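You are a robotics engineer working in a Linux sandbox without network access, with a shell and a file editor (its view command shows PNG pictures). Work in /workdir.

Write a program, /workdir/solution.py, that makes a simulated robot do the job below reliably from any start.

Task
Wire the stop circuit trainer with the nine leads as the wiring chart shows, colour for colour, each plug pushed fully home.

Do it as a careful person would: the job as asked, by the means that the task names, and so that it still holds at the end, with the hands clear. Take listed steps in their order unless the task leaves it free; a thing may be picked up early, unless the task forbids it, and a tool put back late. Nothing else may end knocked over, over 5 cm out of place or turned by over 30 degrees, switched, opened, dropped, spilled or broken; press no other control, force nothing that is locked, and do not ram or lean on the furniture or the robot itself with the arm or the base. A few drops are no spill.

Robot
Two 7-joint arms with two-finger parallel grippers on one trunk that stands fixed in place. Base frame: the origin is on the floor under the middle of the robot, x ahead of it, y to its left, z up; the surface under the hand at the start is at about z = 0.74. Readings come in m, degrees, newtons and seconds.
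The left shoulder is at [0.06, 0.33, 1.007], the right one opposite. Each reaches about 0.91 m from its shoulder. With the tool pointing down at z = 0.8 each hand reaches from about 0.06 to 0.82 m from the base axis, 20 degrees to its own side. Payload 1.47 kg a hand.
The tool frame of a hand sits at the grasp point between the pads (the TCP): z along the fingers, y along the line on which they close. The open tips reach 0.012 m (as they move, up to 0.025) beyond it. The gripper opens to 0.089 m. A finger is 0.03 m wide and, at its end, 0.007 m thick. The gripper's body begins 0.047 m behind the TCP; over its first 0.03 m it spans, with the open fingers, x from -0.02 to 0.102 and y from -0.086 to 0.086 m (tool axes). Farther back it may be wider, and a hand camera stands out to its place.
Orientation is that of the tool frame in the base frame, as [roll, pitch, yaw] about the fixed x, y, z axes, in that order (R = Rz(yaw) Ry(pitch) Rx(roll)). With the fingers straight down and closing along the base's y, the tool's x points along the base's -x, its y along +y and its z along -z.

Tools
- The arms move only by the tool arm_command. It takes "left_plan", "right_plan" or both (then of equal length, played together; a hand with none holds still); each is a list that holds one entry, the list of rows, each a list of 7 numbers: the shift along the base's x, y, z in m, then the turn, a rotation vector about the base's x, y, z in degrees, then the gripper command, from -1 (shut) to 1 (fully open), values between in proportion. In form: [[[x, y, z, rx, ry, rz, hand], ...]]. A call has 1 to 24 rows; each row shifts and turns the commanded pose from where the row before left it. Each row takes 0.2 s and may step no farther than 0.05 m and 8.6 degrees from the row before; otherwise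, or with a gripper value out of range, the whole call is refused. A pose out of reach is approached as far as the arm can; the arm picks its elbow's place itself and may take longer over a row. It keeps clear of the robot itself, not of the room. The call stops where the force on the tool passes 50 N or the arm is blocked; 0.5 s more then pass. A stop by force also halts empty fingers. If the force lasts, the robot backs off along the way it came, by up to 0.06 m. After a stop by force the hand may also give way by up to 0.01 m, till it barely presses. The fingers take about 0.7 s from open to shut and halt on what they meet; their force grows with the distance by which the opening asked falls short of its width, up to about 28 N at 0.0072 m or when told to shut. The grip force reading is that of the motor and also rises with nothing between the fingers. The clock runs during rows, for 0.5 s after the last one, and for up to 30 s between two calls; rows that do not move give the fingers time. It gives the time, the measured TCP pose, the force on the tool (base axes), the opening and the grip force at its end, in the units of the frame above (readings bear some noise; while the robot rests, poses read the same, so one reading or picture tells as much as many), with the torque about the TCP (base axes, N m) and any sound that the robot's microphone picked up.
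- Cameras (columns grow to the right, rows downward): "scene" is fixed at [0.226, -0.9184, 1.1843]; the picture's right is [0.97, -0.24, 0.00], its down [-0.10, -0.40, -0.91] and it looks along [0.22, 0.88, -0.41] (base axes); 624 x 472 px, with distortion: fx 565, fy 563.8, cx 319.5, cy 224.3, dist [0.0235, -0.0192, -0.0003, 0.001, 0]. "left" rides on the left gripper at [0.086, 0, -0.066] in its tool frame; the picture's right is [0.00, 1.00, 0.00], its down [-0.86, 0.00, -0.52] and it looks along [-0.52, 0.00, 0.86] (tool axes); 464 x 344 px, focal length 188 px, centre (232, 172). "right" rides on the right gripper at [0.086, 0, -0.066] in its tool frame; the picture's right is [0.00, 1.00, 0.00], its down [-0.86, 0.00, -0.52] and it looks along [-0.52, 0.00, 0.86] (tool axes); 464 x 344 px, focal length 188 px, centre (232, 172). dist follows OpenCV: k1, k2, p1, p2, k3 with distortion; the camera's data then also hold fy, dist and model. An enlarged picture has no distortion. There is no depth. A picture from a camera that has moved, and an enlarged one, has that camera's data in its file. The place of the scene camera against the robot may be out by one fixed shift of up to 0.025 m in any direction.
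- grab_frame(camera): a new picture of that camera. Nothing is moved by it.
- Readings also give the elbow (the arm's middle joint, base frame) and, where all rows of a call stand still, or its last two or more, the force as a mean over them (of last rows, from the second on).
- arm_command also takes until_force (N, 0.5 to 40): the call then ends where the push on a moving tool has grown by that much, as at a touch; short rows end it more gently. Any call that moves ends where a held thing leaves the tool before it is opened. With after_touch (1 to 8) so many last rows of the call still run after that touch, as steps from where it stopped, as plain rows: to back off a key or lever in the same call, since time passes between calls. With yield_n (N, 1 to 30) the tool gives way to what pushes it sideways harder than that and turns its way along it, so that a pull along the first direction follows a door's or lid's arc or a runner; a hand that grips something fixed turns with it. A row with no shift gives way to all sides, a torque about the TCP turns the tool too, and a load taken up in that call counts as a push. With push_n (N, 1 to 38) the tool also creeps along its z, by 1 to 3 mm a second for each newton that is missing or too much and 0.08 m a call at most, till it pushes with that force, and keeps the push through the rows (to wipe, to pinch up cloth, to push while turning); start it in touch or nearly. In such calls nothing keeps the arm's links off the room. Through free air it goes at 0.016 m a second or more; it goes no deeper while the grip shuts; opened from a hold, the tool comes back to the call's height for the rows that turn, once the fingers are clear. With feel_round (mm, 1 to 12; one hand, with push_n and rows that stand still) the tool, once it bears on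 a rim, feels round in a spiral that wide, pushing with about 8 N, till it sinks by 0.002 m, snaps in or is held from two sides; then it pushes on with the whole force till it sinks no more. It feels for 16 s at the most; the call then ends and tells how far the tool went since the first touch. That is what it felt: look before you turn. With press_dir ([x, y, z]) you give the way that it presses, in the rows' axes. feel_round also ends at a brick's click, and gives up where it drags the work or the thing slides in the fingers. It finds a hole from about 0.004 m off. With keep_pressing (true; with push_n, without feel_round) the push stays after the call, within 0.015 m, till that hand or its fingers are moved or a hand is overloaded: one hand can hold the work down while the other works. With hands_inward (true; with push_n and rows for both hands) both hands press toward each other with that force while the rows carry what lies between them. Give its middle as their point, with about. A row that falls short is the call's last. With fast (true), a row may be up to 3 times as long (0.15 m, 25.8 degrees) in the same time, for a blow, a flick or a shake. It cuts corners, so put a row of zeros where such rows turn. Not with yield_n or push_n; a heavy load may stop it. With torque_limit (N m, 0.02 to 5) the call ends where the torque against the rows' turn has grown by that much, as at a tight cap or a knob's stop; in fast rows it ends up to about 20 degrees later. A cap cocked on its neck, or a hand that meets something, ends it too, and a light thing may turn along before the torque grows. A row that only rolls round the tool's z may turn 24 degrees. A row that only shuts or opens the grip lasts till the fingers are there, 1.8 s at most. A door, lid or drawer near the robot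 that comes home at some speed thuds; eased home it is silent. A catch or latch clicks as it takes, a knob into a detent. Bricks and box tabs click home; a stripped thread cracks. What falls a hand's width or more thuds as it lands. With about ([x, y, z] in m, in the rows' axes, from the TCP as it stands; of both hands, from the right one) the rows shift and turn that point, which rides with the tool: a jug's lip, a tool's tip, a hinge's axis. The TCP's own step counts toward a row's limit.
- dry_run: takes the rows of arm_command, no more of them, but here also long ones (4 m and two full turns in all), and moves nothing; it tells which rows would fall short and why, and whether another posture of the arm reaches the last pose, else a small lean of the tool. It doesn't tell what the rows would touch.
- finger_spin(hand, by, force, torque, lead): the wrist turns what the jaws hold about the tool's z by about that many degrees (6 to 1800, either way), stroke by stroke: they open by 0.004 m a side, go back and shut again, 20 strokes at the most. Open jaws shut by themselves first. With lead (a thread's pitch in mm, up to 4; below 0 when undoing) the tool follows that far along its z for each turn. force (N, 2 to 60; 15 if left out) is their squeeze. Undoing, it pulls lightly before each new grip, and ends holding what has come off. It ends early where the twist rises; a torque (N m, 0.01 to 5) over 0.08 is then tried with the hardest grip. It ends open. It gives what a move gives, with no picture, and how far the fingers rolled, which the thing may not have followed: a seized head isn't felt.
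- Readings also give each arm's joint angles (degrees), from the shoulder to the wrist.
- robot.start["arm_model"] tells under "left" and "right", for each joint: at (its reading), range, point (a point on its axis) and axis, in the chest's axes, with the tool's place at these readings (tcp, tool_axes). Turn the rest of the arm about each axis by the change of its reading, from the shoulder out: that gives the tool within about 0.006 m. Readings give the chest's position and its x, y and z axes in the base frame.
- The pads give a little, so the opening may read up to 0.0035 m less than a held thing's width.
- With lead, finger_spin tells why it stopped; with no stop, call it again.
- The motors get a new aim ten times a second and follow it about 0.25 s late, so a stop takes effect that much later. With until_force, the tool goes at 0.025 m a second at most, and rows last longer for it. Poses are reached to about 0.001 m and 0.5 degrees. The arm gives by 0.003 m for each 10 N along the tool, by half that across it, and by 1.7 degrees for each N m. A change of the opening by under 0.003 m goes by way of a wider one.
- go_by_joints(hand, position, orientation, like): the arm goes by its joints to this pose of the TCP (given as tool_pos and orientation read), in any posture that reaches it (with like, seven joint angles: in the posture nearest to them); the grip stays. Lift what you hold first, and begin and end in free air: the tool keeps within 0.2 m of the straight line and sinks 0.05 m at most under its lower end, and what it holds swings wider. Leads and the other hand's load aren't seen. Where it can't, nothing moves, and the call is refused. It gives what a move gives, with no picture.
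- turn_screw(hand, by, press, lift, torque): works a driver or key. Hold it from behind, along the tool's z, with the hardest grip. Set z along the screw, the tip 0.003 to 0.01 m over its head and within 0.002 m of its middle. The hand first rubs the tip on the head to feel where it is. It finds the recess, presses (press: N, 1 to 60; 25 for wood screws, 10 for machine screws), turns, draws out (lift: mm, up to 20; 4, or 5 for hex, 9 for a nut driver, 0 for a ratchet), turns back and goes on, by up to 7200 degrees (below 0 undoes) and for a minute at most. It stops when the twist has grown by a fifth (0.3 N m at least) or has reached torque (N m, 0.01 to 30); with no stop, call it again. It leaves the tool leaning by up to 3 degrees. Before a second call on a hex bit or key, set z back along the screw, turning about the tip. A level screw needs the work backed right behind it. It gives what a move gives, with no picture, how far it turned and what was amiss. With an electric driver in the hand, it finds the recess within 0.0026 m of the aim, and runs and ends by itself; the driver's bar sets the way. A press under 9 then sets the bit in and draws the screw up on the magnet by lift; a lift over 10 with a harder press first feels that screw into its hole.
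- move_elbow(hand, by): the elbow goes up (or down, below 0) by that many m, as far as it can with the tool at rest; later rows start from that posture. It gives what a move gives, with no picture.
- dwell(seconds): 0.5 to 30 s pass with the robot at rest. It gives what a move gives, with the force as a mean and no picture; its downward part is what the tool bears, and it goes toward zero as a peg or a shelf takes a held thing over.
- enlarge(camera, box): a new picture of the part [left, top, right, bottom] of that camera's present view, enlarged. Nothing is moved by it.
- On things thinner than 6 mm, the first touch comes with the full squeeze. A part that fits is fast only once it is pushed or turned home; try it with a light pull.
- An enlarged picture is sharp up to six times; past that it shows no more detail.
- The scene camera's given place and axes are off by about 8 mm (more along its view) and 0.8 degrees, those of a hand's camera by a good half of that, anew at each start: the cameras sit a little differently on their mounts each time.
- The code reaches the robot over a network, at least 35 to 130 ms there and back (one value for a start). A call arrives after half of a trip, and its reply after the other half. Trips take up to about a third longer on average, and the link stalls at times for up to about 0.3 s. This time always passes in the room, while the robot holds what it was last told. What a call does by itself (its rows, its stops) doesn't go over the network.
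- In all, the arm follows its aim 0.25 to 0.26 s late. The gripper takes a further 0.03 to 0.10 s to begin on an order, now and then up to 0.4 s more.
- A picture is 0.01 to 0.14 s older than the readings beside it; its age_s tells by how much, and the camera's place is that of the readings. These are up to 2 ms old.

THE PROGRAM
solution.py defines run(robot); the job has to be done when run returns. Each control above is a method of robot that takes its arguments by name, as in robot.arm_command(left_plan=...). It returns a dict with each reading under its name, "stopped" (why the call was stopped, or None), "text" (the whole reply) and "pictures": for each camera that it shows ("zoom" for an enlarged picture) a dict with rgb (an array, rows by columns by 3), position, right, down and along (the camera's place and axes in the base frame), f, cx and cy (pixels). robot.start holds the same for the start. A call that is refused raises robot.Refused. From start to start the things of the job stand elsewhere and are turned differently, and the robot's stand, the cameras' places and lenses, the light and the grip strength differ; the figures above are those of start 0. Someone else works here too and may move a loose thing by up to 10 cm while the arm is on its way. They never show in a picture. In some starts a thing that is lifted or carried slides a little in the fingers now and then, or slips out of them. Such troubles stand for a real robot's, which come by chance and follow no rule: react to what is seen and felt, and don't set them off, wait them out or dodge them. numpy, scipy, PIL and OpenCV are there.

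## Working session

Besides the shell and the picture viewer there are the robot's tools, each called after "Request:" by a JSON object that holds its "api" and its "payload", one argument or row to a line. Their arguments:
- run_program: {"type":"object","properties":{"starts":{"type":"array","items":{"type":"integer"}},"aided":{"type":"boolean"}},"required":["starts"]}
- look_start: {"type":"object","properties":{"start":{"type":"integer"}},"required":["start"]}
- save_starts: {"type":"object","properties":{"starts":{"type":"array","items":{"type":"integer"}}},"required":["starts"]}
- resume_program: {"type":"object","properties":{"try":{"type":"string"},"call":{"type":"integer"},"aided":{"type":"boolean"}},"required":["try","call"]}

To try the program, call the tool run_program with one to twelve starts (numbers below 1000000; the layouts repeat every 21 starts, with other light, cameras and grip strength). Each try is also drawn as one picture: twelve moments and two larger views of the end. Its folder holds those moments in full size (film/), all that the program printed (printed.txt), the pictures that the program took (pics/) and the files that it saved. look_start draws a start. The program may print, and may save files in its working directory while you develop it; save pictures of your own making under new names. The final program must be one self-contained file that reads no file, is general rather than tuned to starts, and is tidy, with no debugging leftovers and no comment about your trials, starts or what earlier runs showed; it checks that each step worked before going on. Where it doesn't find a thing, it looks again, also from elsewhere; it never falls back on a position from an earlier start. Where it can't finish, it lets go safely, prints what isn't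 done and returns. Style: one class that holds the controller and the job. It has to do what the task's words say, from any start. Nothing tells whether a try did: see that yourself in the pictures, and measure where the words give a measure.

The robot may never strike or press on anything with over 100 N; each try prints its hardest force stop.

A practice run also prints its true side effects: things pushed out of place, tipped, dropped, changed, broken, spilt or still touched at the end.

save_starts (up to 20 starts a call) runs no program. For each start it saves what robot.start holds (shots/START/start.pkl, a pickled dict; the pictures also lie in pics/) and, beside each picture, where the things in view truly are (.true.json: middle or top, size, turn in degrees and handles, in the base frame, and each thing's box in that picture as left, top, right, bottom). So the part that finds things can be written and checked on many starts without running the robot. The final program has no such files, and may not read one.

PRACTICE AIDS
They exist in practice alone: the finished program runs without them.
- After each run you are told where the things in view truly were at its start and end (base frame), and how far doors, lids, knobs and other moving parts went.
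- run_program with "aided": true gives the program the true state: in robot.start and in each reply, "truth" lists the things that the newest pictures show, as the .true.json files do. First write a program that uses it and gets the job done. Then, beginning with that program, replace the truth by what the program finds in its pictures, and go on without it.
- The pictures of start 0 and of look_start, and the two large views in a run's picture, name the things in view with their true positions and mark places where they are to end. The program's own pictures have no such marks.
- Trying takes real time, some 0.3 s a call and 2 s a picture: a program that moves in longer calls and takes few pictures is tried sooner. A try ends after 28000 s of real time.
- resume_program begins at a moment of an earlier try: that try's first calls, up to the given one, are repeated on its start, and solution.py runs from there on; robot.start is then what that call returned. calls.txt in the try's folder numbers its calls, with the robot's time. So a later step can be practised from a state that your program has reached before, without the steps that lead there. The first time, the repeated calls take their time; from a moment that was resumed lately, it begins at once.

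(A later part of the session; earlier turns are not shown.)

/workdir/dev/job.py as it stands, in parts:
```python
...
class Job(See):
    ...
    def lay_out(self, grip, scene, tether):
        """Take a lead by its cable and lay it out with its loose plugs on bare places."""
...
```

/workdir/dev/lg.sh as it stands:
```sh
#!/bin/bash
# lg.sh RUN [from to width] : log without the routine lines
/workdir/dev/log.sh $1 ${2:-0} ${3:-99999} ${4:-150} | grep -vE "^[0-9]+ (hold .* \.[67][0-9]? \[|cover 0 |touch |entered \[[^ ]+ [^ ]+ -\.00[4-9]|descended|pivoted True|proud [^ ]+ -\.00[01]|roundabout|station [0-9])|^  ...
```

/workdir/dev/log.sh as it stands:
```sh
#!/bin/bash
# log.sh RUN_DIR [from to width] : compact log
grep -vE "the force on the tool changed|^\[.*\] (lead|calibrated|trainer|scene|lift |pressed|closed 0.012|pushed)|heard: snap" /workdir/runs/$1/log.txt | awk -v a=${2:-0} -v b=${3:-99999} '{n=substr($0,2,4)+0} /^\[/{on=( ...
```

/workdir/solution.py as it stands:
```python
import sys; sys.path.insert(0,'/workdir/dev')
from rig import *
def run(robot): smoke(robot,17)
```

Request:
{"api": "run_program", "payload": {
  "starts": [300,301,302,303]
}}

```text
start 300: the program ran to its end; ended at 683 s after 409 calls; force stops 0; side effects: none; picture: runs/034_start300/film.png
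truly, at the start (base frame, m): yellow lead middle [0.522, 0.264, 0.76]; yellow plug middle [0.46, 0.238, 0.745], turned -4.0 degrees; yellow plug middle [0.55, 0.327, 0.745], turned 175.0 degrees; yellow lead middle [0.416, 0.276, 0.746]; yellow plug middle [0.379, 0.232, 0.748], turned -158.0 degrees; yellow plug middle [0.374, 0.333, 0.747], turned 73.0 degrees; green lead middle [0.363, 0.406, 0.753]; green plug middle [0.294, 0.394, 0.745], turned 30.0 degrees; green plug middle [0.447, 0.33, 0.746], turned -113.0 degrees; green lead middle [0.483, 0.16, 0.762]; green plug middle [0.529, 0.287, 0.746], turned 69.0 degrees; green plug middle [0.45, 0.023, 0.746], turned 25.0 degrees; black lead middle [0.483, 0.021, 0.762]; black plug middle [0.463, 0.144, 0.747], turned -177.0 degrees; black plug middle [0.463, -0.091, 0.747], turned -173.0 degrees; blue lead middle [0.518, -0.146, 0.761]
truly, at the end (base frame, m): yellow lead middle [0.572, 0.118, 0.755]; yellow plug middle [0.578, 0.183, 0.746], turned -14.0 degrees; yellow plug middle [0.638, 0.151, 0.746], turned 111.0 degrees; yellow lead middle [0.482, 0.107, 0.769]; yellow plug middle [0.453, 0.041, 0.752], turned 8.0 degrees; yellow plug middle [0.45, 0.19, 0.747], turned -5.0 degrees; green lead middle [0.247, 0.043, 0.775]; green plug middle [0.256, 0.007, 0.781], turned 62.0 degrees; green plug middle [0.26, 0.099, 0.781], turned -6.0 degrees; green lead middle [0.594, 0.297, 0.761]; green plug middle [0.609, 0.167, 0.747], turned -19.0 degrees; green plug middle [0.524, 0.373, 0.745], turned -116.0 degrees; black lead middle [0.479, 0.022, 0.763]; black plug middle [0.461, 0.144, 0.745], turned 3.0 degrees; black plug middle [0.464, -0.091, 0.747], turned -173.0 degrees; blue lead middle [0.518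, -0.146, 0.761]
2 seated; wall min 19 cpu 89

start 301: the program ran to its end; ended at 668 s after 402 calls; force stops 1, the hardest at 50 N; side effects: none; picture: runs/034_start301/film.png
truly, at the start (base frame, m): yellow lead middle [0.651, 0.252, 0.757]; yellow plug middle [0.606, 0.256, 0.746], turned 28.0 degrees; yellow plug middle [0.605, 0.216, 0.747], turned -134.0 degrees; yellow lead middle [0.809, 0.296, 0.746]; yellow plug middle [0.853, 0.329, 0.747], turned -79.0 degrees; yellow plug middle [0.724, 0.265, 0.746], turned 132.0 degrees; green lead middle [0.651, 0.304, 0.754]; green plug middle [0.603, 0.141, 0.747], turned 62.0 degrees; green plug middle [0.66, 0.416, 0.747], turned 102.0 degrees; green lead middle [0.545, 0.369, 0.753]; green plug middle [0.59, 0.322, 0.746], turned -122.0 degrees; green plug middle [0.582, 0.298, 0.754], turned 130.0 degrees; black lead middle [0.674, -0.123, 0.756]; black plug middle [0.717, -0.261, 0.747], turned -160.0 degrees; black plug middle [0.602, 0.013, 0.75], turned 135.0 degrees; blue lead middle [0.549, -0.067, 0.777]
truly, at the end (base frame, m): yellow lead middle [0.651, 0.252, 0.757]; yellow plug middle [0.606, 0.256, 0.746], turned 28.0 degrees; yellow plug middle [0.605, 0.216, 0.747], turned -134.0 degrees; yellow lead middle [0.809, 0.296, 0.746]; yellow plug middle [0.853, 0.329, 0.747], turned -79.0 degrees; yellow plug middle [0.724, 0.265, 0.746], turned 132.0 degrees; green lead middle [0.651, 0.304, 0.754]; green plug middle [0.603, 0.141, 0.747], turned 62.0 degrees; green plug middle [0.66, 0.416, 0.747], turned 102.0 degrees; green lead middle [0.403, 0.22, 0.786]; green plug middle [0.406, 0.107, 0.781], turned 64.0 degrees; green plug middle [0.407, 0.198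, 0.781], turned 43.0 degrees; black lead middle [0.674, -0.123, 0.756]; black plug middle [0.717, -0.261, 0.747], turned -160.0 degrees; black plug middle [0.602, 0.013, 0.75], turned 135.0 degrees; blue lead middle [0.549, -0.067, 0.777]
2 seated; wall min 19 cpu 86

start 302: the program ran to its end; ended at 626 s after 381 calls; force stops 0; side effects: none; picture: runs/034_start302/film.png
truly, at the start (base frame, m): yellow lead middle [0.546, 0.275, 0.747]; yellow plug middle [0.547, 0.269, 0.747], turned -105.0 degrees; yellow plug middle [0.487, 0.365, 0.745], turned 18.0 degrees; yellow lead middle [0.604, 0.208, 0.763]; yellow plug middle [0.645, 0.248, 0.746], turned -162.0 degrees; yellow plug middle [0.626, 0.276, 0.746], turned -46.0 degrees; green lead middle [0.635, 0.133, 0.762]; green plug middle [0.594, 0.063, 0.768], turned -90.0 degrees; green plug middle [0.558, 0.188, 0.747], turned -16.0 degrees; green lead middle [0.521, 0.046, 0.772]; green plug middle [0.554, -0.056, 0.748], turned 110.0 degrees; green plug middle [0.495, 0.141, 0.746], turned -81.0 degrees; black lead middle [0.656, -0.261, 0.748]; black plug middle [0.553, -0.149, 0.747], turned 36.0 degrees; black plug middle [0.668, -0.416, 0.749], turned 161.0 degrees; blue lead middle [0.528, 0.091, 0.776]
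truly, at the end (base frame, m): yellow lead middle [0.546, 0.275, 0.747]; yellow plug middle [0.547, 0.269, 0.747], turned -105.0 degrees; yellow plug middle [0.487, 0.365, 0.745], turned 18.0 degrees; yellow lead middle [0.604, 0.208, 0.763]; yellow plug middle [0.645, 0.248, 0.746], turned -162.0 degrees; yellow plug middle [0.626, 0.276, 0.746], turned -46.0 degrees; green lead middle [0.319, 0.014, 0.794]; green plug middle [0.359, 0.049, 0.781], turned 16.0 degrees; green plug middle [0.356, -0.045, 0.781], turned 92.0 degrees; green lead middle [0.521, 0.046, 0.772]; green plug middle [0.554, -0.056, 0.748], turned 110.0 degrees; green plug middle [0.495, 0.141, 0.746], turned -81.0 degrees; black lead middle [0.656, -0.261, 0.748]; black plug middle [0.553, -0.149, 0.747], turned 36.0 degrees; black plug middle [0.668, -0.416, 0.748], turned 161.0 degrees; blue lead middle [0.528, 0.091, 0.774]
3 seated; wall min 18 cpu 74

start 303: the program ran to its end; ended at 688 s after 406 calls; force stops 0; side effects: none; picture: runs/034_start303/film.png
truly, at the start (base frame, m): yellow lead middle [0.605, 0.238, 0.748]; yellow plug middle [0.559, 0.219, 0.747], turned 167.0 degrees; yellow plug middle [0.58, 0.147, 0.768], turned -99.0 degrees; yellow lead middle [0.475, 0.369, 0.744]; yellow plug middle [0.475, 0.312, 0.746], turned 175.0 degrees; yellow plug middle [0.599, 0.32, 0.746], turned -161.0 degrees; green lead middle [0.588, 0.066, 0.76]; green plug middle [0.551, 0.005, 0.746], turned 58.0 degrees; green plug middle [0.594, 0.079, 0.768], turned -90.0 degrees; green lead middle [0.56, 0.046, 0.751]; green plug middle [0.513, 0.204, 0.747], turned 1.0 degrees; green plug middle [0.561, -0.099, 0.748], turned -150.0 degrees; black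 lead middle [0.567, 0.059, 0.767]; black plug middle [0.557, 0.089, 0.747], turned -29.0 degrees; blue lead middle [0.651, -0.247, 0.755]; blue plug middle [0.646, -0.376, 0.748], turned -162.0 degrees
truly, at the end (base frame, m): yellow lead middle [0.605, 0.238, 0.748]; yellow plug middle [0.559, 0.219, 0.747], turned 167.0 degrees; yellow plug middle [0.58, 0.147, 0.768], turned -99.0 degrees; yellow lead middle [0.41, 0.058, 0.813]; yellow plug middle [0.396, 0.097, 0.781], turned 65.0 degrees; yellow plug middle [0.436, 0.004, 0.785], turned 101.0 degrees; green lead middle [0.588, 0.066, 0.76]; green plug middle [0.551, 0.005, 0.746], turned 58.0 degrees; green plug middle [0.594, 0.079, 0.768], turned -90.0 degrees; green lead middle [0.56, 0.046, 0.751]; green plug middle [0.513, 0.204, 0.747], turned 1.0 degrees; green plug middle [0.561, -0.099, 0.748], turned -150.0 degrees; black lead middle [0.567, 0.059, 0.767]; black plug middle [0.557, 0.089, 0.747], turned -29.0 degrees; blue lead middle [0.651, -0.247, 0.755]; blue plug middle [0.646, -0.376, 0.748], turned -162.0 degrees
2 seated; wall min 18 cpu 86
```

```bash
cd /workdir; for k in 300 301 302 303; do echo "--- $k"; dev/lg.sh 034_start$k 0 99999 170 | grep -vE "^[0-9]+ (face|hold|leads)"; done
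```

```text
--- 300
83 ===== 0 [] stalls 0 pops 0
118 choices <green plug D left [74 317 6] c4.5+0.7> <blue plug R right [-26 -352 5] c3.1+3.1> <blue plug R right [14 -307 6] c4.1+2.7> <green cable37 D left [82 354 5] c2
128 refined <green plug D left [74 317 6] c2.0+0.0>
128 refined to <green plug D left [74 317 6] c2.0+0.0>
143 spot [.19 .14 . ] .0123
153 approach (([.04, .12, .29, 2.3, 9. , . ]), (5.0), (5.0))
176 proud D 9.9e-05
179 RESULT plug D True
179 ===== 1 ['D'] stalls 0 pops 0
214 partner [([.1809, .2124, .0135])] doubt -11 margin 29 [.19 .14 . ]
223 refined None <green cable52 H left [151 171 7] c2.8+0.0>
234 closed .0028
236 lay out [.05 .35 . ] [-.12 .09 .0648] .0028
244 SHIFT True
244 RESULT second H False
244 ===== 1 ['D'] stalls 1 pops 0
277 choices <green cable88 C left [78 56 29] c5.4+19.0> <yellow cable138 B left [63 217 27] c13.1+65.3>
290 refined to <green cable88 C left [77 57 28] c2.4+0.0>
296 closed .002
303 lay out [.13 .4 . ] [.2 .17 . ] .002
313 RESULT cable C True
313 ===== 1 ['D'] stalls 2 pops 0
345 partner [([.0493, .3413, .0063])] doubt -10 margin 26 [.05 .35 . ]
360 refined <green plug H left [49 342 6] c0.9+0.0>
369 spot [.01 .26 . ] .0127
379 approach (([-.2 , .05, .37, 287.1, 9. , . ]), (2.4), (1.6))
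403 proud H 9.9e-05
406 RESULT second H True
--- 301
6 ODDJUMP left [[56.0, 2.0, -8.0, 118.0, -20.0, 60.0, -87.0], [19.0, -.0, .0, 133.0, 35.0, 44.0, -96.0], [40.0, -.0, -21.0, 133.0, 35.0, 44.0, -96.0]]
77 ===== 0 [] stalls 0 pops 0
109 choices <green cable57 D left [23 199 33] c1.7+10.9> <green plug D left [65 209 4] c92.0+5.9>
119 refined to <green cable67 D left [14 200 35] c1.8+0.0>
126 closed .0025
133 lay out [-.07 .26 . ] [.05 .4 . ] .0025
141 RESULT cable D True
141 ===== 0 [] stalls 1 pops 0
172 choices <green plug D left [-25 294 6] c0.7+0.9> <green plug D left [9 378 6] c4.2+0.9> <green cable47 D left [-28 408 4] c2.7+7.9> <green plug D left [141 309 6] c1.
185 refined <green plug D left [-25 294 6] c0.3+0.0>
185 refined to <green plug D left [-25 294 6] c0.3+0.0>
198 spot [-.07 .34 . ] .0123
209 approach (([-.09, .21, .29, -24.6, 9. , . ]), (0.7), (0.7))
224 entered [.0009 .0009 -.0015] [.4002 -.6999 -.2 ]
243 proud D -6.9e-17
246 RESULT plug D True
246 ===== 1 ['D'] stalls 0 pops 0
278 partner [([-.1097, .2994, .0065])] doubt 24 margin 36 [-.07 .34 . ]
293 refined None <green cable42 H left [-152 303 8] c0.2+0.0>
300 closed .0018
302 lay out [.01 .34 . ] [-.12 .09 .0647] .0018
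310 SHIFT True
310 RESULT second H False
310 ===== 1 ['D'] stalls 1 pops 0
342 partner [([.0234, .318 , .0061])] doubt -9 margin 30 [.01 .34 . ]
355 refined <green plug H left [23 318 6] c0.7+0.0> <green cable42 H left [-18 328 10] c0.2+0.0>
364 spot [-.07 .33 . ] .0125
375 approach (([-.2 , .1 , .37, 54.8 , 9. , . ]), (0.6), (0.5))
397 proud H 9.9e-05
400 RESULT second H True
--- 302
81 ===== 0 [] stalls 0 pops 0
114 choices <green plug D right [110 108 39] c0.5+1.0> <blue cable78 R right [63 -366 4] c3.7+8.7> <blue plug R right [121 -431 6] c10.9+1.7> <green cable28 D left [145 1
122 refined <green plug D right [110 108 40] c4.5+0.0>
122 refined to <green plug D right [110 108 40] c4.5+0.0>
136 spot [-.11 .23 . ] .0123
137 approach (([-.12, .16, .28, 194.9, -.38, . ]), (2.2), (0.5))
144 cover 1 [6, 0, 34, 0, 0] 140
163 proud D .0001
166 RESULT plug D True
166 ===== 1 ['D'] stalls 0 pops 0
199 partner [([-.0546, .229 , .0058])] doubt 2 margin 28 [-.11 .23 . ]
211 refined None <green cable32 H right [-75 212 15] c5.1+0.0>
218 closed .0024
220 lay out [-.11 .23 . ] [-.12 .09 .0648] .0024
229 SHIFT True
229 RESULT second H False
229 ===== 1 ['D'] stalls 1 pops 0
261 partner [] doubt 53 margin 8 [-.11 .23 . ]
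269 refined <green plug H right [-90 224 6] c2.3+0.0> <green cable37 H right [-107 205 19] c1.0+0.0>
277 spot [-.06 -.32 . ] .0123
288 approach (([-.2 , .1 , .37, 298.0, 9. , . ]), (1.8), (1.1))
310 proud H 3.3e-05
313 RESULT second H True
313 ===== 2 ['D', 'H'] stalls 0 pops 0
313 choices <blue plug R right [121 -431 6] c8.9+1.5> <blue cable77 R right [68 -366 3] c3.3+8.5> <black plug P right [184 -380 7] c3.9+16.0> <blue plug R right [57 -414 
314 ODDJUMP right [[50.0, -8.0, -7.0, 134.0, -1.0, 54.0, 106.0], [-7.0, -.0, .0, 135.0, 3.0, 33.0, -9.0], [12.0, -.0, -19.0, 136.0, 2.0, 33.0, -8.0]]
324 refined <blue plug R right [121 -430 6] c1.4+0.0>
324 refined to <blue plug R right [121 -430 6] c1.4+0.0>
339 spot [.03 -.48 . ] .0122
348 approach (([-.05, -.35, .29, -147. , 9. , . ]), (0.2), (0.0))
361 entered [.0005 -.0001 -.0003] [-.8001 -.0995 .9 ]
375 proud R 3.3e-05
378 RESULT plug R True
--- 303
80 ===== 0 [] stalls 0 pops 0
112 choices <yellow plug B left [1 317 5] c3.2+4.7> <yellow plug B left [96 143 39] c3.7+4.8> <blue plug R right [102 -400 6] c0.9+9.2> <blue plug R right [55 -356 6] c1.
123 refined <yellow plug B left [1 316 6] c4.4+0.0>
123 refined to <yellow plug B left [1 316 6] c4.4+0.0>
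137 spot [-.09 .34 . ] .0124
148 approach (([-.08, .22, .29, 55.5, 9. , . ]), (3.7), (3.7))
173 RESULT plug B True
173 ===== 1 ['B'] stalls 0 pops 0
205 partner [([-.0868, .3647, .0064])] doubt 5 margin 30 [-.09 .34 . ]
221 refined None <yellow cable32 F left [-66 341 6] c2.8+0.0>
233 closed .0022
235 lay out [.01 .34 . ] [-.08 .09 .0647] .0022
244 SHIFT True
244 RESULT second F False
244 ===== 1 ['B'] stalls 1 pops 0
275 partner [([.0035, .3468, .0054])] doubt -0 margin 31 [.01 .34 . ]
289 refined None <yellow cable72 F left [-21 287 4] c6.0+0.0>
295 closed .0028
297 lay out [-.07 .31 . ] [-.08 .09 .0647] .0028
306 SHIFT True
306 RESULT second F False
306 ===== 1 ['B'] stalls 2 pops 0
339 partner [([-.0376, .2859, .0054])] doubt -6 margin 5 [-.07 .31 . ]
350 refined <yellow plug F left [-37 285 6] c3.2+0.0>
362 spot [.04 .36 . ] .0117
374 approach (([-.2 , -.04, .32, -55.8 , 9. , . ]), (6.7), (5.3))
400 proud F .0035
403 RESULT second F True
```

```bash
cd /workdir
mkdir -p dev/old/v35; cp dev/core.py dev/see.py dev/job.py dev/old/v35/; printf "import sys; sys.path.insert(0,'/workdir/dev')\nfrom rig import *\ndef run(robot): full(robot,170)\n" > /workdir/solution.py; df -h /workdir | tail -1; du -sh runs; ls dev/STOP 2>/dev/null
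```

```text
/dev/vda        252G  8.5G   73G  11% /
7.0G	runs
```

Request:
{"api": "run_program", "payload": {
  "starts": [315,316,317,318,319,320,321,322,323,324]
}}

```text
start 315: the program ran to its end; ended at 4074 s after 2637 calls; force stops 2, the hardest at 50 N; side effects: none; picture: runs/035_start315/film.png
truly, at the start (base frame, m): yellow lead middle [0.527, 0.147, 0.759]; yellow plug middle [0.457, 0.194, 0.745], turned -60.0 degrees; yellow plug middle [0.504, 0.048, 0.747], turned -9.0 degrees; yellow lead middle [0.584, 0.123, 0.75]; yellow plug middle [0.538, 0.237, 0.746], turned 138.0 degrees; yellow plug middle [0.477, 0.103, 0.747], turned -43.0 degrees; green lead middle [0.628, 0.12, 0.75]; green plug middle [0.563, 0.199, 0.747], turned -86.0 degrees; green plug middle [0.607, 0.208, 0.746], turned -68.0 degrees; green lead middle [0.676, -0.105, 0.747]; green plug middle [0.62, -0.097, 0.746], turned -155.0 degrees; green plug middle [0.607, -0.132, 0.745], turned 82.0 degrees; black lead middle [0.514, 0.002, 0.757]; black plug middle [0.489, -0.074, 0.762], turned -136.0 degrees; black plug middle [0.485, 0.164, 0.746], turned -47.0 degrees; blue lead middle [0.543, -0.217, 0.761]
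truly, at the end (base frame, m): yellow lead middle [0.497, -0.013, 0.784]; yellow plug middle [0.434, -0.097, 0.781], turned -122.0 degrees; yellow plug middle [0.432, -0.001, 0.781], turned -31.0 degrees; yellow lead middle [0.4, -0.017, 0.783]; yellow plug middle [0.386, -0.096, 0.781], turned 97.0 degrees; yellow plug middle [0.349, -0.001, 0.781], turned 11.0 degrees; green lead middle [0.236, -0.024, 0.752]; green plug middle [0.307, -0.001, 0.781], turned 35.0 degrees; green plug middle [0.306, -0.094, 0.781], turned 82.0 degrees; green lead middle [0.309, -0.04, 0.791]; green plug middle [0.347, -0.097, 0.781], turned 123.0 degrees; green plug middle [0.386, -0.003, 0.781], turned 60.0 degrees; black lead middle [0.333, -0.261, 0.782]; black plug middle [0.314, -0.182, 0.781], turned -111.0 degrees; black plug middle [0.306, -0.263, 0.781], turned 68.0 degrees; blue lead middle [0.389, -0.24, 0.791]
A step was broken off: ValueError('negative dimensions are not allowed')
A step was broken off: ValueError('negative dimensions are not allowed')
A step was broken off: ValueError('negative dimensions are not allowed')
All nine leads are wired, and each plug was felt to be home.
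18 seated; wall min 111 cpu 387

start 316: the program ran to its end; ended at 4298 s after 2647 calls; force stops 0; side effects: none; picture: runs/035_start316/film.png
truly, at the start (base frame, m): yellow lead middle [0.659, 0.391, 0.746]; yellow plug middle [0.785, 0.367, 0.746], turned -55.0 degrees; yellow plug middle [0.577, 0.285, 0.746], turned 4.0 degrees; yellow lead middle [0.616, 0.322, 0.751]; yellow plug middle [0.545, 0.416, 0.746], turned 83.0 degrees; yellow plug middle [0.554, 0.339, 0.746], turned 82.0 degrees; green lead middle [0.672, 0.37, 0.752]; green plug middle [0.747, 0.459, 0.746], turned 80.0 degrees; green plug middle [0.639, 0.408, 0.745], turned -62.0 degrees; green lead middle [0.75, 0.067, 0.753]; green plug middle [0.694, 0.145, 0.768], turned -90.0 degrees; green plug middle [0.66, 0.003, 0.747], turned -52.0 degrees; black lead middle [0.695, -0.092, 0.758]; black plug middle [0.638, -0.186, 0.747], turned -93.0 degrees; blue lead middle [0.67, 0.096, 0.765]; blue plug middle [0.645, 0.194, 0.747], turned 140.0 degrees
truly, at the end (base frame, m): yellow lead middle [0.582, 0.23, 0.793]; yellow plug middle [0.582, 0.109, 0.781], turned -33.0 degrees; yellow plug middle [0.583, 0.198, 0.781], turned -41.0 degrees; yellow lead middle [0.536, 0.229, 0.779]; yellow plug middle [0.497, 0.198, 0.781], turned 54.0 degrees; yellow plug middle [0.538, 0.109, 0.781], turned 34.0 degrees; green lead middle [0.422, 0.173, 0.782]; green plug middle [0.456, 0.106, 0.781], turned 70.0 degrees; green plug middle [0.457, 0.198, 0.781], turned 44.0 degrees; green lead middle [0.531, 0.227, 0.805]; green plug middle [0.537, 0.199, 0.781], turned 37.0 degrees; green plug middle [0.499, 0.109, 0.781], turned 12.0 degrees; black lead middle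 [0.483, -0.053, 0.783]; black plug middle [0.456, 0.02, 0.781], turned 98.0 degrees; black plug middle [0.457, -0.068, 0.781], turned 137.0 degrees; blue lead middle [0.554, -0.083, 0.795]
All nine leads are wired, and each plug was felt to be home.
18 seated; wall min 125 cpu 334

start 317: the program ran to its end; ended at 5058 s after 3256 calls; force stops 0; side effects: none; picture: runs/035_start317/film.png
truly, at the start (base frame, m): yellow lead middle [0.667, 0.289, 0.749]; yellow plug middle [0.589, 0.228, 0.746], turned -146.0 degrees; yellow plug middle [0.64, 0.205, 0.746], turned -85.0 degrees; yellow lead middle [0.529, 0.183, 0.758]; yellow plug middle [0.427, 0.195, 0.746], turned 160.0 degrees; yellow plug middle [0.453, 0.15, 0.746], turned -133.0 degrees; green lead middle [0.483, 0.066, 0.746]; green plug middle [0.503, -0.11, 0.745], turned -11.0 degrees; green plug middle [0.486, 0.233, 0.746], turned 10.0 degrees; green lead middle [0.581, 0.016, 0.754]; green plug middle [0.504, -0.016, 0.747], turned -156.0 degrees; green plug middle [0.544, -0.038, 0.768], turned -87.0 degrees; black lead middle [0.532, -0.208, 0.764]; black plug middle [0.545, -0.073, 0.768], turned -90.0 degrees; black plug middle [0.49, -0.347, 0.747], turned 145.0 degrees; blue lead middle [0.54, -0.149, 0.763]
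truly, at the end (base frame, m): yellow lead middle [0.411, 0.046, 0.787]; yellow plug middle [0.389, -0.041, 0.781], turned 9.0 degrees; yellow plug middle [0.346, 0.047, 0.781], turned 65.0 degrees; yellow lead middle [0.51, 0.034, 0.779]; yellow plug middle [0.434, 0.047, 0.781], turned -63.0 degrees; yellow plug middle [0.434, -0.044, 0.781], turned -82.0 degrees; green lead middle [0.324, -0.046, 0.783]; green plug middle [0.346, -0.045, 0.781], turned 98.0 degrees; green plug middle [0.387, 0.042, 0.781], turned 137.0 degrees; green lead middle [0.265, 0.03, 0.781]; green plug middle [0.306, -0.045, 0.781], turned 91.0 degrees; green plug middle [0.307, 0.049, 0.781], turned 38.0 degrees; black lead middle [0.307, -0.22, 0.784]; black plug middle [0.307, -0.217, 0.781], turned 126.0 degrees; black plug middle [0.306, -0.131, 0.781], turned 102.0 degrees; blue lead middle [0.35, -0.234, 0.788]
All nine leads are wired, and each plug was felt to be home.
18 seated; wall min 142 cpu 395

start 318: the program ran to its end; ended at 3581 s after 2138 calls; force stops 1, the hardest at 50 N; side effects: none; picture: runs/035_start318/film.png
truly, at the start (base frame, m): yellow lead middle [0.616, 0.187, 0.756]; yellow plug middle [0.526, 0.181, 0.747], turned -30.0 degrees; yellow plug middle [0.634, 0.233, 0.746], turned -48.0 degrees; yellow lead middle [0.65, 0.162, 0.75]; yellow plug middle [0.635, 0.271, 0.747], turned 44.0 degrees; yellow plug middle [0.555, 0.042, 0.747], turned -3.0 degrees; green lead middle [0.572, 0.168, 0.762]; green plug middle [0.507, 0.253, 0.745], turned -96.0 degrees; green plug middle [0.594, 0.029, 0.768], turned -90.0 degrees; green lead middle [0.615, 0.022, 0.754]; green plug middle [0.556, 0.099, 0.745], turned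 3.0 degrees; green plug middle [0.594, -0.039, 0.768], turned -90.0 degrees; black lead middle [0.644, -0.052, 0.759]; black plug middle [0.554, -0.087, 0.747], turned -7.0 degrees; black plug middle [0.594, -0.107, 0.768], turned -90.0 degrees; blue lead middle [0.59, -0.189, 0.765]
truly, at the end (base frame, m): yellow lead middle [0.557, 0.011, 0.779]; yellow plug middle [0.484, -0.043, 0.781], turned -61.0 degrees; yellow plug middle [0.484, 0.047, 0.781], turned -63.0 degrees; yellow lead middle [0.447, 0.009, 0.795]; yellow plug middle [0.436, -0.044, 0.781], turned 82.0 degrees; yellow plug middle [0.401, 0.049, 0.781], turned -15.0 degrees; green lead middle [0.403, 0.066, 0.786]; green plug middle [0.397, -0.041, 0.781], turned 36.0 degrees; green plug middle [0.438, 0.049, 0.781], turned 33.0 degrees; green lead middle [0.329, 0.054, 0.791]; green plug middle [0.356, -0.045, 0.781], turned 93.0 degrees; green plug middle [0.357, 0.048, 0.781], turned 50.0 degrees; black lead middle [0.372, -0.24, 0.779]; black plug middle [0.356, -0.131, 0.781], turned 104.0 degrees; black plug middle [0.357, -0.218, 0.781], turned 135.0 degrees; blue lead middle [0.384, -0.349, 0.763]
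All nine leads are wired, and each plug was felt to be home.
18 seated; wall min 98 cpu 291

start 319: the program ran to its end; ended at 3762 s after 2333 calls; force stops 1, the hardest at 50 N; side effects: sc black1 lead is still touched; picture: runs/035_start319/film.png
truly, at the start (base frame, m): yellow lead middle [0.528, 0.392, 0.746]; yellow plug middle [0.514, 0.467, 0.746], turned -99.0 degrees; yellow plug middle [0.568, 0.45, 0.746], turned 169.0 degrees; yellow lead middle [0.41, 0.293, 0.764]; yellow plug middle [0.455, 0.39, 0.746], turned -61.0 degrees; yellow plug middle [0.467, 0.217, 0.746], turned 8.0 degrees; green lead middle [0.519, 0.168, 0.758]; green plug middle [0.45, 0.177, 0.747], turned 2.0 degrees; green plug middle [0.439, 0.073, 0.764], turned -33.0 degrees; green lead middle [0.5, 0.17, 0.76]; green plug middle [0.478, 0.113, 0.768], turned -49.0 degrees; green plug middle [0.465, 0.266, 0.746], turned 6.0 degrees; black lead middle [0.491, 0.263, 0.756]; black plug middle [0.393, 0.291, 0.746], turned 97.0 degrees; black plug middle [0.479, 0.328, 0.768], turned -77.0 degrees; blue lead middle [0.356, -0.258, 0.751]
truly, at the end (base frame, m): yellow lead middle [0.313, 0.145, 0.793]; yellow plug middle [0.304, 0.193, 0.781], turned -112.0 degrees; yellow plug middle [0.336, 0.104, 0.781], turned 97.0 degrees; yellow lead middle [0.419, 0.156, 0.77]; yellow plug middle [0.376, 0.104, 0.781], turned 103.0 degrees; yellow plug middle [0.377, 0.198, 0.781], turned 46.0 degrees; green lead middle [0.331, 0.21, 0.788]; green plug middle [0.338, 0.199, 0.781], turned 27.0 degrees; green plug middle [0.296, 0.107, 0.781], turned 63.0 degrees; green lead middle [0.246, 0.208, 0.777]; green plug middle [0.257, 0.198, 0.781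], turned 45.0 degrees; green plug middle [0.256, 0.106, 0.781], turned 69.0 degrees; black lead middle [0.196, -0.046, 0.76]; black plug middle [0.258, -0.061, 0.781], turned 26.0 degrees; black plug middle [0.256, 0.021, 0.781], turned 85.0 degrees; blue lead middle [0.395, 0.022, 0.789]
All nine leads are wired, and each plug was felt to be home.
18 seated; wall min 138 cpu 301

start 320: the program ran to its end; ended at 2657 s after 1759 calls; force stops 0; side effects: none; picture: runs/035_start320/film.png
truly, at the start (base frame, m): yellow lead middle [0.459, 0.291, 0.746]; yellow plug middle [0.407, 0.254, 0.747], turned 79.0 degrees; yellow plug middle [0.362, 0.25, 0.747], turned 56.0 degrees; yellow lead middle [0.491, 0.078, 0.76]; yellow plug middle [0.445, 0.1, 0.745], turned -104.0 degrees; yellow plug middle [0.455, -0.034, 0.746], turned -16.0 degrees; green lead middle [0.51, 0.093, 0.762]; green plug middle [0.453, 0.234, 0.749], turned 126.0 degrees; green plug middle [0.455, 0.035, 0.746], turned 176.0 degrees; green lead middle [0.606, -0.071, 0.745]; green plug middle [0.572, -0.095, 0.746], turned -141.0 degrees; green plug middle [0.562, -0.136, 0.746], turned 136.0 degrees; black lead middle [0.5, -0.088, 0.76]; black plug middle [0.454, -0.087, 0.746], turned 14.0 degrees; black plug middle [0.438, -0.125, 0.763], turned 5.0 degrees; blue lead middle [0.5, -0.31, 0.751]
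truly, at the end (base frame, m): yellow lead middle [0.477, -0.035, 0.771]; yellow plug middle [0.6, -0.023, 0.75], turned 116.0 degrees; yellow plug middle [0.376, -0.003, 0.781], turned 65.0 degrees; yellow lead middle [0.493, 0.077, 0.76]; yellow plug middle [0.447, 0.1, 0.746], turned -110.0 degrees; yellow plug middle [0.455, -0.034, 0.746], turned -14.0 degrees; green lead middle [0.511, 0.091, 0.762]; green plug middle [0.454, 0.234, 0.749], turned 126.0 degrees; green plug middle [0.454, 0.035, 0.746], turned 174.0 degrees; green lead middle [0.563, -0.542, 0.745]; green plug middle [0.587, -0.615, 0.745], turned -77.0 degrees; green plug middle [0.574, -0.597, 0.746], turned -1.0 degrees; black lead middle [0.49, -0.065, 0.759]; black plug middle [0.457, -0.087, 0.745], turned 29.0 degrees; black plug middle [0.451, -0.128, 0.748], turned 31.0 degrees; blue lead middle [0.5, -0.31, 0.751]
Not done: green D to H, green C to G, yellow B to F, yellow A to E, black P to OUT, blue R to N, blue M to V-, red J to V+, red K to IN
1 seated; wall min 80 cpu 397

start 321: the program ran to its end; ended at 3929 s after 2432 calls; force stops 0; side effects: none; picture: runs/035_start321/film.png
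truly, at the start (base frame, m): yellow lead middle [0.522, 0.264, 0.76]; yellow plug middle [0.46, 0.238, 0.745], turned -4.0 degrees; yellow plug middle [0.55, 0.327, 0.745], turned 175.0 degrees; yellow lead middle [0.416, 0.276, 0.746]; yellow plug middle [0.379, 0.232, 0.748], turned -158.0 degrees; yellow plug middle [0.374, 0.333, 0.747], turned 73.0 degrees; green lead middle [0.363, 0.406, 0.753]; green plug middle [0.294, 0.394, 0.745], turned 30.0 degrees; green plug middle [0.447, 0.33, 0.746], turned -113.0 degrees; green lead middle [0.483, 0.16, 0.762]; green plug middle [0.529, 0.287, 0.746], turned 69.0 degrees; green plug middle [0.45, 0.023, 0.746], turned 25.0 degrees; black lead middle [0.483, 0.021, 0.762]; black plug middle [0.463, 0.144, 0.747], turned -177.0 degrees; black plug middle [0.463, -0.091, 0.747], turned -173.0 degrees; blue lead middle [0.518, -0.146, 0.761]
truly, at the end (base frame, m): yellow lead middle [0.282, 0.052, 0.804]; yellow plug middle [0.302, 0.091, 0.781], turned -156.0 degrees; yellow plug middle [0.336, 0.004, 0.781], turned 103.0 degrees; yellow lead middle [0.445, 0.064, 0.788]; yellow plug middle [0.384, 0.004, 0.781], turned -100.0 degrees; yellow plug middle [0.384, 0.098, 0.781], turned -56.0 degrees; green lead middle [0.265, 0.032, 0.785]; green plug middle [0.257, 0.008, 0.781], turned 49.0 degrees; green plug middle [0.258, 0.099, 0.781], turned 24.0 degrees; green lead middle [0.365, 0.039, 0.78]; green plug middle [0.339, 0.099, 0.781], turned 18.0 degrees; green plug middle [0.298, 0.009, 0.781], turned 31.0 degrees; black lead middle [0.216, -0.163, 0.771]; black plug middle [0.258, -0.169, 0.781], turned 152.0 degrees; black plug middle [0.256, -0.082, 0.781], turned 116.0 degrees; blue lead middle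 [0.28, -0.089, 0.787]
All nine leads are wired, and each plug was felt to be home.
18 seated; wall min 116 cpu 336

start 322: the program ran to its end; ended at 3511 s after 2153 calls; force stops 0; side effects: none; picture: runs/035_start322/film.png
truly, at the start (base frame, m): yellow lead middle [0.651, 0.252, 0.757]; yellow plug middle [0.606, 0.256, 0.746], turned 28.0 degrees; yellow plug middle [0.605, 0.217, 0.747], turned -134.0 degrees; yellow lead middle [0.809, 0.296, 0.746]; yellow plug middle [0.853, 0.329, 0.747], turned -79.0 degrees; yellow plug middle [0.724, 0.265, 0.746], turned 132.0 degrees; green lead middle [0.65, 0.304, 0.754]; green plug middle [0.603, 0.141, 0.747], turned 62.0 degrees; green plug middle [0.66, 0.417, 0.747], turned 102.0 degrees; green lead middle [0.544, 0.369, 0.753]; green plug middle [0.59, 0.322, 0.746], turned -122.0 degrees; green plug middle [0.581, 0.299, 0.754], turned 130.0 degrees; black lead middle [0.674, -0.123, 0.756]; black plug middle [0.717, -0.26, 0.747], turned -160.0 degrees; black plug middle [0.602, 0.014, 0.75], turned 135.0 degrees; blue lead middle [0.549, -0.067, 0.777]
truly, at the end (base frame, m): yellow lead middle [0.433, 0.124, 0.789]; yellow plug middle [0.486, 0.107, 0.781], turned 70.0 degrees; yellow plug middle [0.447, 0.199, 0.781], turned 36.0 degrees; yellow lead middle [0.497, 0.16, 0.793]; yellow plug middle [0.526, 0.107, 0.781], turned 68.0 degrees; yellow plug middle [0.526, 0.197, 0.781], turned 67.0 degrees; green lead middle [0.423, 0.232, 0.79]; green plug middle [0.447, 0.109, 0.781], turned 35.0 degrees; green plug middle [0.487, 0.199, 0.781], turned 36.0 degrees; green lead middle [0.395, 0.174, 0.79]; green plug middle [0.407, 0.199, 0.781], turned 39.0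 degrees; green plug middle [0.406, 0.106, 0.781], turned 80.0 degrees; black lead middle [0.436, -0.06, 0.781]; black plug middle [0.406, -0.067, 0.781], turned 118.0 degrees; black plug middle [0.406, 0.019, 0.781], turned 109.0 degrees; blue lead middle [0.462, -0.089, 0.786]
All nine leads are wired, and each plug was felt to be home.
18 seated; wall min 102 cpu 274

start 323: the program ran to its end; ended at 4037 s after 2543 calls; force stops 1, the hardest at 50 N; side effects: none; picture: runs/035_start323/film.png
truly, at the start (base frame, m): yellow lead middle [0.546, 0.275, 0.747]; yellow plug middle [0.547, 0.269, 0.747], turned -105.0 degrees; yellow plug middle [0.487, 0.365, 0.745], turned 18.0 degrees; yellow lead middle [0.604, 0.208, 0.763]; yellow plug middle [0.645, 0.248, 0.746], turned -162.0 degrees; yellow plug middle [0.626, 0.276, 0.746], turned -46.0 degrees; green lead middle [0.635, 0.133, 0.762]; green plug middle [0.594, 0.063, 0.768], turned -90.0 degrees; green plug middle [0.558, 0.188, 0.747], turned -16.0 degrees; green lead middle [0.521, 0.046, 0.772]; green plug middle [0.554, -0.056, 0.748], turned 110.0 degrees; green plug middle [0.495, 0.141, 0.746], turned -81.0 degrees; black lead middle [0.656, -0.261, 0.748]; black plug middle [0.553, -0.149, 0.747], turned 36.0 degrees; black plug middle [0.668, -0.416, 0.749], turned 161.0 degrees; blue lead middle [0.528, 0.091, 0.776]
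truly, at the end (base frame, m): yellow lead middle [0.477, 0.066, 0.79]; yellow plug middle [0.478, -0.041, 0.781], turned 31.0 degrees; yellow plug middle [0.482, 0.049, 0.781], turned -31.0 degrees; yellow lead middle [0.447, 0.0, 0.785]; yellow plug middle [0.436, -0.044, 0.781], turned 75.0 degrees; yellow plug middle [0.397, 0.048, 0.781], turned 51.0 degrees; green lead middle [0.317, 0.013, 0.796]; green plug middle [0.359, 0.049, 0.781], turned 17.0 degrees; green plug middle [0.356, -0.046, 0.781], turned 112.0 degrees; green lead middle [0.436, 0.074, 0.788]; green plug middle [0.4, -0.04, 0.781], turned 1.0 degrees; green plug middle [0.442, 0.049, 0.781], turned -30.0 degrees; black lead middle [0.377, -0.238, 0.787]; black plug middle [0.356, -0.131, 0.781], turned 101.0 degrees; black plug middle [0.357, -0.218, 0.781], turned 135.0 degrees; blue lead middle [0.391, -0.223, 0.8]
All nine leads are wired, and each plug was felt to be home.
18 seated; wall min 111 cpu 342

start 324: the program ran to its end; ended at 4296 s after 2598 calls; force stops 1, the hardest at 50 N; side effects: none; picture: runs/035_start324/film.png
truly, at the start (base frame, m): yellow lead middle [0.605, 0.238, 0.748]; yellow plug middle [0.559, 0.219, 0.747], turned 167.0 degrees; yellow plug middle [0.58, 0.147, 0.768], turned -99.0 degrees; yellow lead middle [0.475, 0.369, 0.744]; yellow plug middle [0.475, 0.312, 0.746], turned 175.0 degrees; yellow plug middle [0.599, 0.32, 0.746], turned -161.0 degrees; green lead middle [0.588, 0.066, 0.76]; green plug middle [0.551, 0.005, 0.746], turned 58.0 degrees; green plug middle [0.594, 0.079, 0.768], turned -90.0 degrees; green lead middle [0.56, 0.046, 0.751]; green plug middle [0.513, 0.204, 0.747], turned 1.0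 degrees; green plug middle [0.561, -0.099, 0.748], turned -150.0 degrees; black lead middle [0.567, 0.059, 0.767]; black plug middle [0.557, 0.089, 0.747], turned -29.0 degrees; blue lead middle [0.651, -0.247, 0.755]; blue plug middle [0.646, -0.376, 0.748], turned -162.0 degrees
truly, at the end (base frame, m): yellow lead middle [0.488, 0.034, 0.781]; yellow plug middle [0.483, 0.002, 0.781], turned -134.0 degrees; yellow plug middle [0.484, 0.096, 0.781], turned -79.0 degrees; yellow lead middle [0.417, 0.083, 0.791]; yellow plug middle [0.396, 0.097, 0.781], turned 68.0 degrees; yellow plug middle [0.438, 0.009, 0.781], turned 25.0 degrees; green lead middle [0.341, 0.062, 0.786]; green plug middle [0.357, 0.098, 0.781], turned 46.0 degrees; green plug middle [0.356, 0.007, 0.781], turned 71.0 degrees; green lead middle [0.355, 0.071, 0.792]; green plug middle [0.396, 0.006, 0.781], turned 73.0 degrees; green plug middle [0.436, 0.097, 0.781], turned 65.0 degrees; black lead middle [0.388, -0.161, 0.787]; black plug middle [0.358, -0.169, 0.781], turned 155.0 degrees; black plug middle [0.356, -0.081, 0.781], turned 102.0 degrees; blue lead middle [0.45, -0.189, 0.791]
All nine leads are wired, and each plug was felt to be home.
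18 seated; wall min 118 cpu 305
```

```bash
cd /workdir; dev/lg.sh 035_start320 0 99999 190 | grep -vE "^[0-9]+ (hold|RESULT|refined to)" | head -150
```

```text
37 face left [-.0012 -.0012]
79 face right [-.0015 -.0016]
79 ===== 0 [] stalls 0 pops 0
109 choices <yellow plug B right [-46 343 5] c7.6+6.5> <green cable78 D right [160 20 3] c3.3+11.8> <yellow cable137 B left [17 374 3] c9.4+13.5> <yellow plug B right [-94 337 5] c19.0+6.5>
118 refined <yellow plug B right [-45 343 6] c7.1+0.0>
126 ===== 0 [] stalls 1 pops 0
156 choices <green cable88 D right [163 20 2] c3.8+11.6> <yellow plug B right [-46 343 6] c15.3+6.7> <yellow cable118 B left [5 377 3] c8.8+13.7> <yellow plug B right [-94 336 6] c16.9+6.7>
172 closed .0027
179 lay out [.09 -.48 . ] [.19 -.26 . ] .0027
188 ===== 0 [] stalls 2 pops 0
216 choices <yellow plug B right [-94 336 5] c5.4+5.9> <green cable148 D right [111 -423 10] c5.2+8.8> <green plug D right [137 -523 5] c13.0+1.8> <yellow plug B right [-46 343 6] c16.1+5.9>
225 refined <yellow plug B right [-94 336 6] c4.8+0.0>
241 spot [.17 -.1 . ] .0126
251 approach (([.04, -. , .29, -199.2, 9. , . ]), (4.0), (3.7))
276 proud B .0001
279 ===== 1 ['B'] stalls 0 pops 0
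309 partner [([.0573, -.1118, .0064])] doubt 23 margin 22 [.17 -.1 . ]
318 refined None <yellow cable42 F right [75 -74 3] c3.5+0.0>
324 closed .0027
326 lay out [-.1 .28 . ] [-.08 .09 .0648] .0027
335 SHIFT True
335 ===== 1 ['B'] stalls 1 pops 0
365 partner [([-.1179, .2586, .0051])] doubt 35 margin 31 [-.1 .28 . ]
374 refined <yellow plug F left [-118 257 6] c5.6+0.0> <yellow cable72 F right [-58 222 21] c2.3+0.0>
387 spot [-.08 .37 . ] .0123
392 pivoted False [.5001 -.1998 -.3 ] .0123
394 put down .0123
400 ===== 1 ['B'] stalls 2 pops 0
431 partner [([-.0635, .3834, .0057])] doubt 5 margin 10 [-.08 .37 . ]
441 refined <yellow plug F right [-63 384 6] c5.9+0.0>
452 spot [-.11 .3 . ] .0125
458 pivoted False [-.3999 -.2002 -.7 ] .0125
460 put down .0125
469 ===== 1 ['B'] stalls 3 pops 0
497 partner [] doubt 51 margin 24 [-.11 .3 . ]
505 refined <yellow plug F right [-111 260 6] c13.2+0.0> <yellow cable52 F right [-134 293 20] c2.2+0.0>
511 closed .0024
513 lay out [.18 -.08 . ] [-.08 .09 .0648] .0024
521 SHIFT True
521 ===== 1 ['B'] stalls 4 pops 0
549 partner [([.1722, -.0523, .0087])] doubt -1 margin 38 [.18 -.08 . ]
558 refined <yellow plug F right [172 -52 9] c1.7+0.0> <yellow cable57 F right [148 -46 51] c2.0+0.0>
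565 closed .0114
566 cmd right 6 {'until_force': 8} [.1699 -.038 .0387 94.7 .1 .1 ] w .0 F [-1.1 -.3 -.5] ['stopped in row 3 (right hand): the held thing left the tool; the commanded pose is now the measured
566 not taken .0 [-1.0 -.3004 -.5 ] stopped in row 3 (right hand): the held thing left the tool; the commanded pose is now the measured one
569 ===== 1 ['B'] stalls 5 pops 0
596 partner [([.1643, -.0461, .0053])] doubt -0 margin 7 [.18 -.08 . ]
605 refined <yellow plug F right [164 -47 6] c18.6+0.0>
613 closed .0001
613 not taken .0001 [-.5001 .2998 1.1 ] None
616 ===== 1 ['B'] stalls 6 pops 0
645 partner [([.1678, -.0743, .0055])] doubt 3 margin 43 [.18 -.08 . ]
653 refined <yellow plug F right [167 -75 6] c1.8+0.0> <yellow cable42 F right [147 -50 29] c1.3+0.0>
662 spot [-.09 .28 . ] .0123
668 pivoted False [.6999 .3003 -.6 ] .0123
670 put down .0123
678 ===== 1 ['B'] stalls 7 pops 0
706 partner [] doubt 51 margin 23 [-.09 .28 . ]
717 refined <yellow plug F right [-76 251 6] c10.7+0.0> <yellow cable57 F right [-66 277 30] c2.1+0.0>
728 spot [.18 -.1 . ] .012
734 pivoted False [-.0002 .6 -.2 ] .012
736 put down .012
745 ===== 1 ['B'] stalls 8 pops 0
773 partner [([.1774, -.1007, .0137])] doubt 13 margin 22 [.18 -.1 . ]
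781 refined <yellow plug F right [187 -104 6] c3.3+0.0>
790 spot [-.09 .28 . ] .0117
796 pivoted False [.5999 .2002 -1.4 ] .0117
798 put down .0117
806 ===== 1 ['B'] stalls 9 pops 0
835 partner [([-.0774, .2797, .0065])] doubt 23 margin 26 [-.09 .28 . ]
844 refined <yellow plug F right [-76 280 6] c11.0+0.0> <yellow cable62 F right [-100 306 5] c8.7+0.0>
853 spot [.18 -.09 . ] .0123
859 pivoted False [.2996 .9001 -.3 ] .0123
861 put down .0123
869 ===== 1 ['B'] stalls 10 pops 0
897 partner [([.183 , -.0886, .0084])] doubt 2 margin 35 [.18 -.09 . ]
905 refined <yellow plug F right [183 -89 9] c2.9+0.0> <yellow cable62 F right [180 -56 23] c2.3+0.0>
913 spot [-.09 .27 . ] .0124
919 pivoted False [-.6002 .5998 .2 ] .0124
921 put down .0124
929 ===== 1 ['B'] stalls 11 pops 0
959 partner [([-.0824, .2715, .0062])] doubt 33 margin 16 [-.09 .27 . ]
967 refined <yellow plug F right [-81 271 6] c22.1+0.0>
977 spot [.18 -.08 . ] .0122
983 pivoted False [-1.5 .1994 -.6 ] .0125
985 put down .0125
993 ===== 1 ['B'] stalls 12 pops 0
1021 partner [([.1888, -.0863, .0086])] doubt -1 margin 29 [.18 -.08 . ]
1029 refined <yellow plug F right [188 -86 9] c9.7+0.0> <yellow cable77 F right [174 -47 25] c4.7+0.0>
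1038 spot [-.09 .28 . ] .0122
1044 pivoted False [.3999 .2002 -.2 ] .0122
1046 put down .0122
1046 jump refused it found no way there; nothing moved [[119. -25. -86. 132. -1. 81. -139.]
1055 ===== 1 ['B'] stalls 13 pops 0
1086 partner [([-.0757, .2805, .0066])] doubt 21 margin 21 [-.09 .28 . ]
1094 refined <yellow plug F right [-76 280 6] c21.7+0.0> <yellow cable62 F right [-102 304 7] c4.4+0.0>
1100 closed .0023
1102 lay out [.18 -.08 . ] [-.08 .09 .0648] .0023
1110 SHIFT True
1110 ===== 1 ['B'] stalls 14 pops 0
1140 partner [([.1403, -.0724, .0082])] doubt 0 margin 37 [.18 -.08 . ]
1149 refined None
1149 RESEAT B <yellow plug B right [-80 90 50] c0.4+0.0>
1150 ODDJUMP right [[70.0, -9.0, -52.0, 149.0, -83.0, 16.0, 95.0], [46.0, 2.0, .0, 126.0, .0, 52.0, 61.0], [60.0, 2.0, -14.0, 126.0, 1.0, 52.0, 60.0]]
1157 cmd right 6 {'until_force': 25} [-.0804 .0897 .1072 -14.8 -.1 -.1 ] w .0122 F [. -.2 .2] ['heard: pop']
1163 spot [-.09 .28 . ] .0122
1164 approach (([-.08, .19, .28, 255.2 , -.1 , . ]), (4.5), (3.7))
1188 proud B .0002
1191 ===== 1 ['B'] stalls 15 pops 0
1226 partner [] doubt 54 margin 21 [-.09 .28 . ]
1237 refined <yellow plug F right [-54 265 6] c1.9+0.0> <yellow cable37 F right [-25 257 18] c10.5+0.0>
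1252 spot [.16 -.11 . ] .0125
1265 approach (([-.2 , -.04, .32, -286.7, 9. , . ]), (6.3), (5.5))
1277 entered [-.0002 -.0003 . ] [-.3997 -.7002 .7 ]
1283 entered [.0006 .0014 . ] [.5 .0002 -.3 ]
1287 entered [-.0001 -.0012 . ] [-.2002 .3999 .1 ]
1292 entered [-.0016 .0008 -.0002] [.1002 -.6 .1 ]
1296 entered [.0016 -.0006 -.0001] [.4997 .7002 .6 ]
1300 entered [.0007 .0035 -.0001] [-.2001 .1999 1.4 ]
1305 entered [-.0005 -.0035 -.0003] [.7998 .5003 .6 ]
1313 cover 15 [469, 0, 91, 0, 108] 1309
1313 sweep [.0042 -.0042 . ] [-.0212 .0212 . ]
1326 cover 32 [476, 0, 101, 0, 102] 1322
1326 sweep [.0042 -.0042 . ] [-.0262 .0262 . ]
1339 cover 26 [480, 0, 115, 0, 96] 1335
1347 entered [.0001 .0007 .0002] [-.2005 1.1 . ]
1352 entered [.0011 .0017 -.0001] [.1 .1 .3]
1357 entered [-.0004 -.0013 . ] [. -.1 .6]
1363 entered [-.0013 .001 -.0001] [. -.1 .5]
1370 entered [.0013 -.0004 . ] [.1 . -.4]
1377 entered [.0012 .0026 -.0001] [-.8 .0997 .7 ]
1382 entered [-.0008 -.0027 -.0002] [.5003 -.6998 -.2 ]
1385 put down .0122
1393 ===== 1 ['B'] stalls 16 pops 0
1420 partner [] doubt 73 margin 2 [.16 -.11 . ]
1430 RESEAT B <yellow plug B right [-80 90 50] c0.5+0.0>
1438 cmd right 6 {'until_force': 25} [-.0797 .0903 .107 74.9 -. -.1 ] w .0124 F [.3 -.3 -.7] ['heard: pop']
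1444 spot [-.09 .26 . ] .0124
1445 approach (([-.08, .18, .28, 29.9, -. , . ]), (5.0), (5.0))
1469 proud B .0002
1472 ===== 1 ['B'] stalls 17 pops 0
1499 partner [([-.0914, .2352, .0049])] doubt 22 margin 8 [-.09 .26 . ]
1509 refined <yellow plug F right [-90 235 6] c0.6+0.0>
1519 spot [-.05 .25 . ] .0122
1531 approach (([-.11, .24, .34, 164.4, 9. , . ]), (6.0), (5.3))
1547 entered [-.0004 . -. ] [-.0003 .8 .2 ]
1551 entered [-.0013 .0003 -. ] [-.4999 -.3002 1.3 ]
1555 entered [.0012 -.0004 . ] [-1.2 .2995 -.4 ]
1560 entered [.0001 -.0013 -. ] [-.5998 -.4002 1.5 ]
1565 entered [.0009 .0014 .0001] [.6002 -.4998 .1 ]
```

View /workdir/runs/035_start319/film.png

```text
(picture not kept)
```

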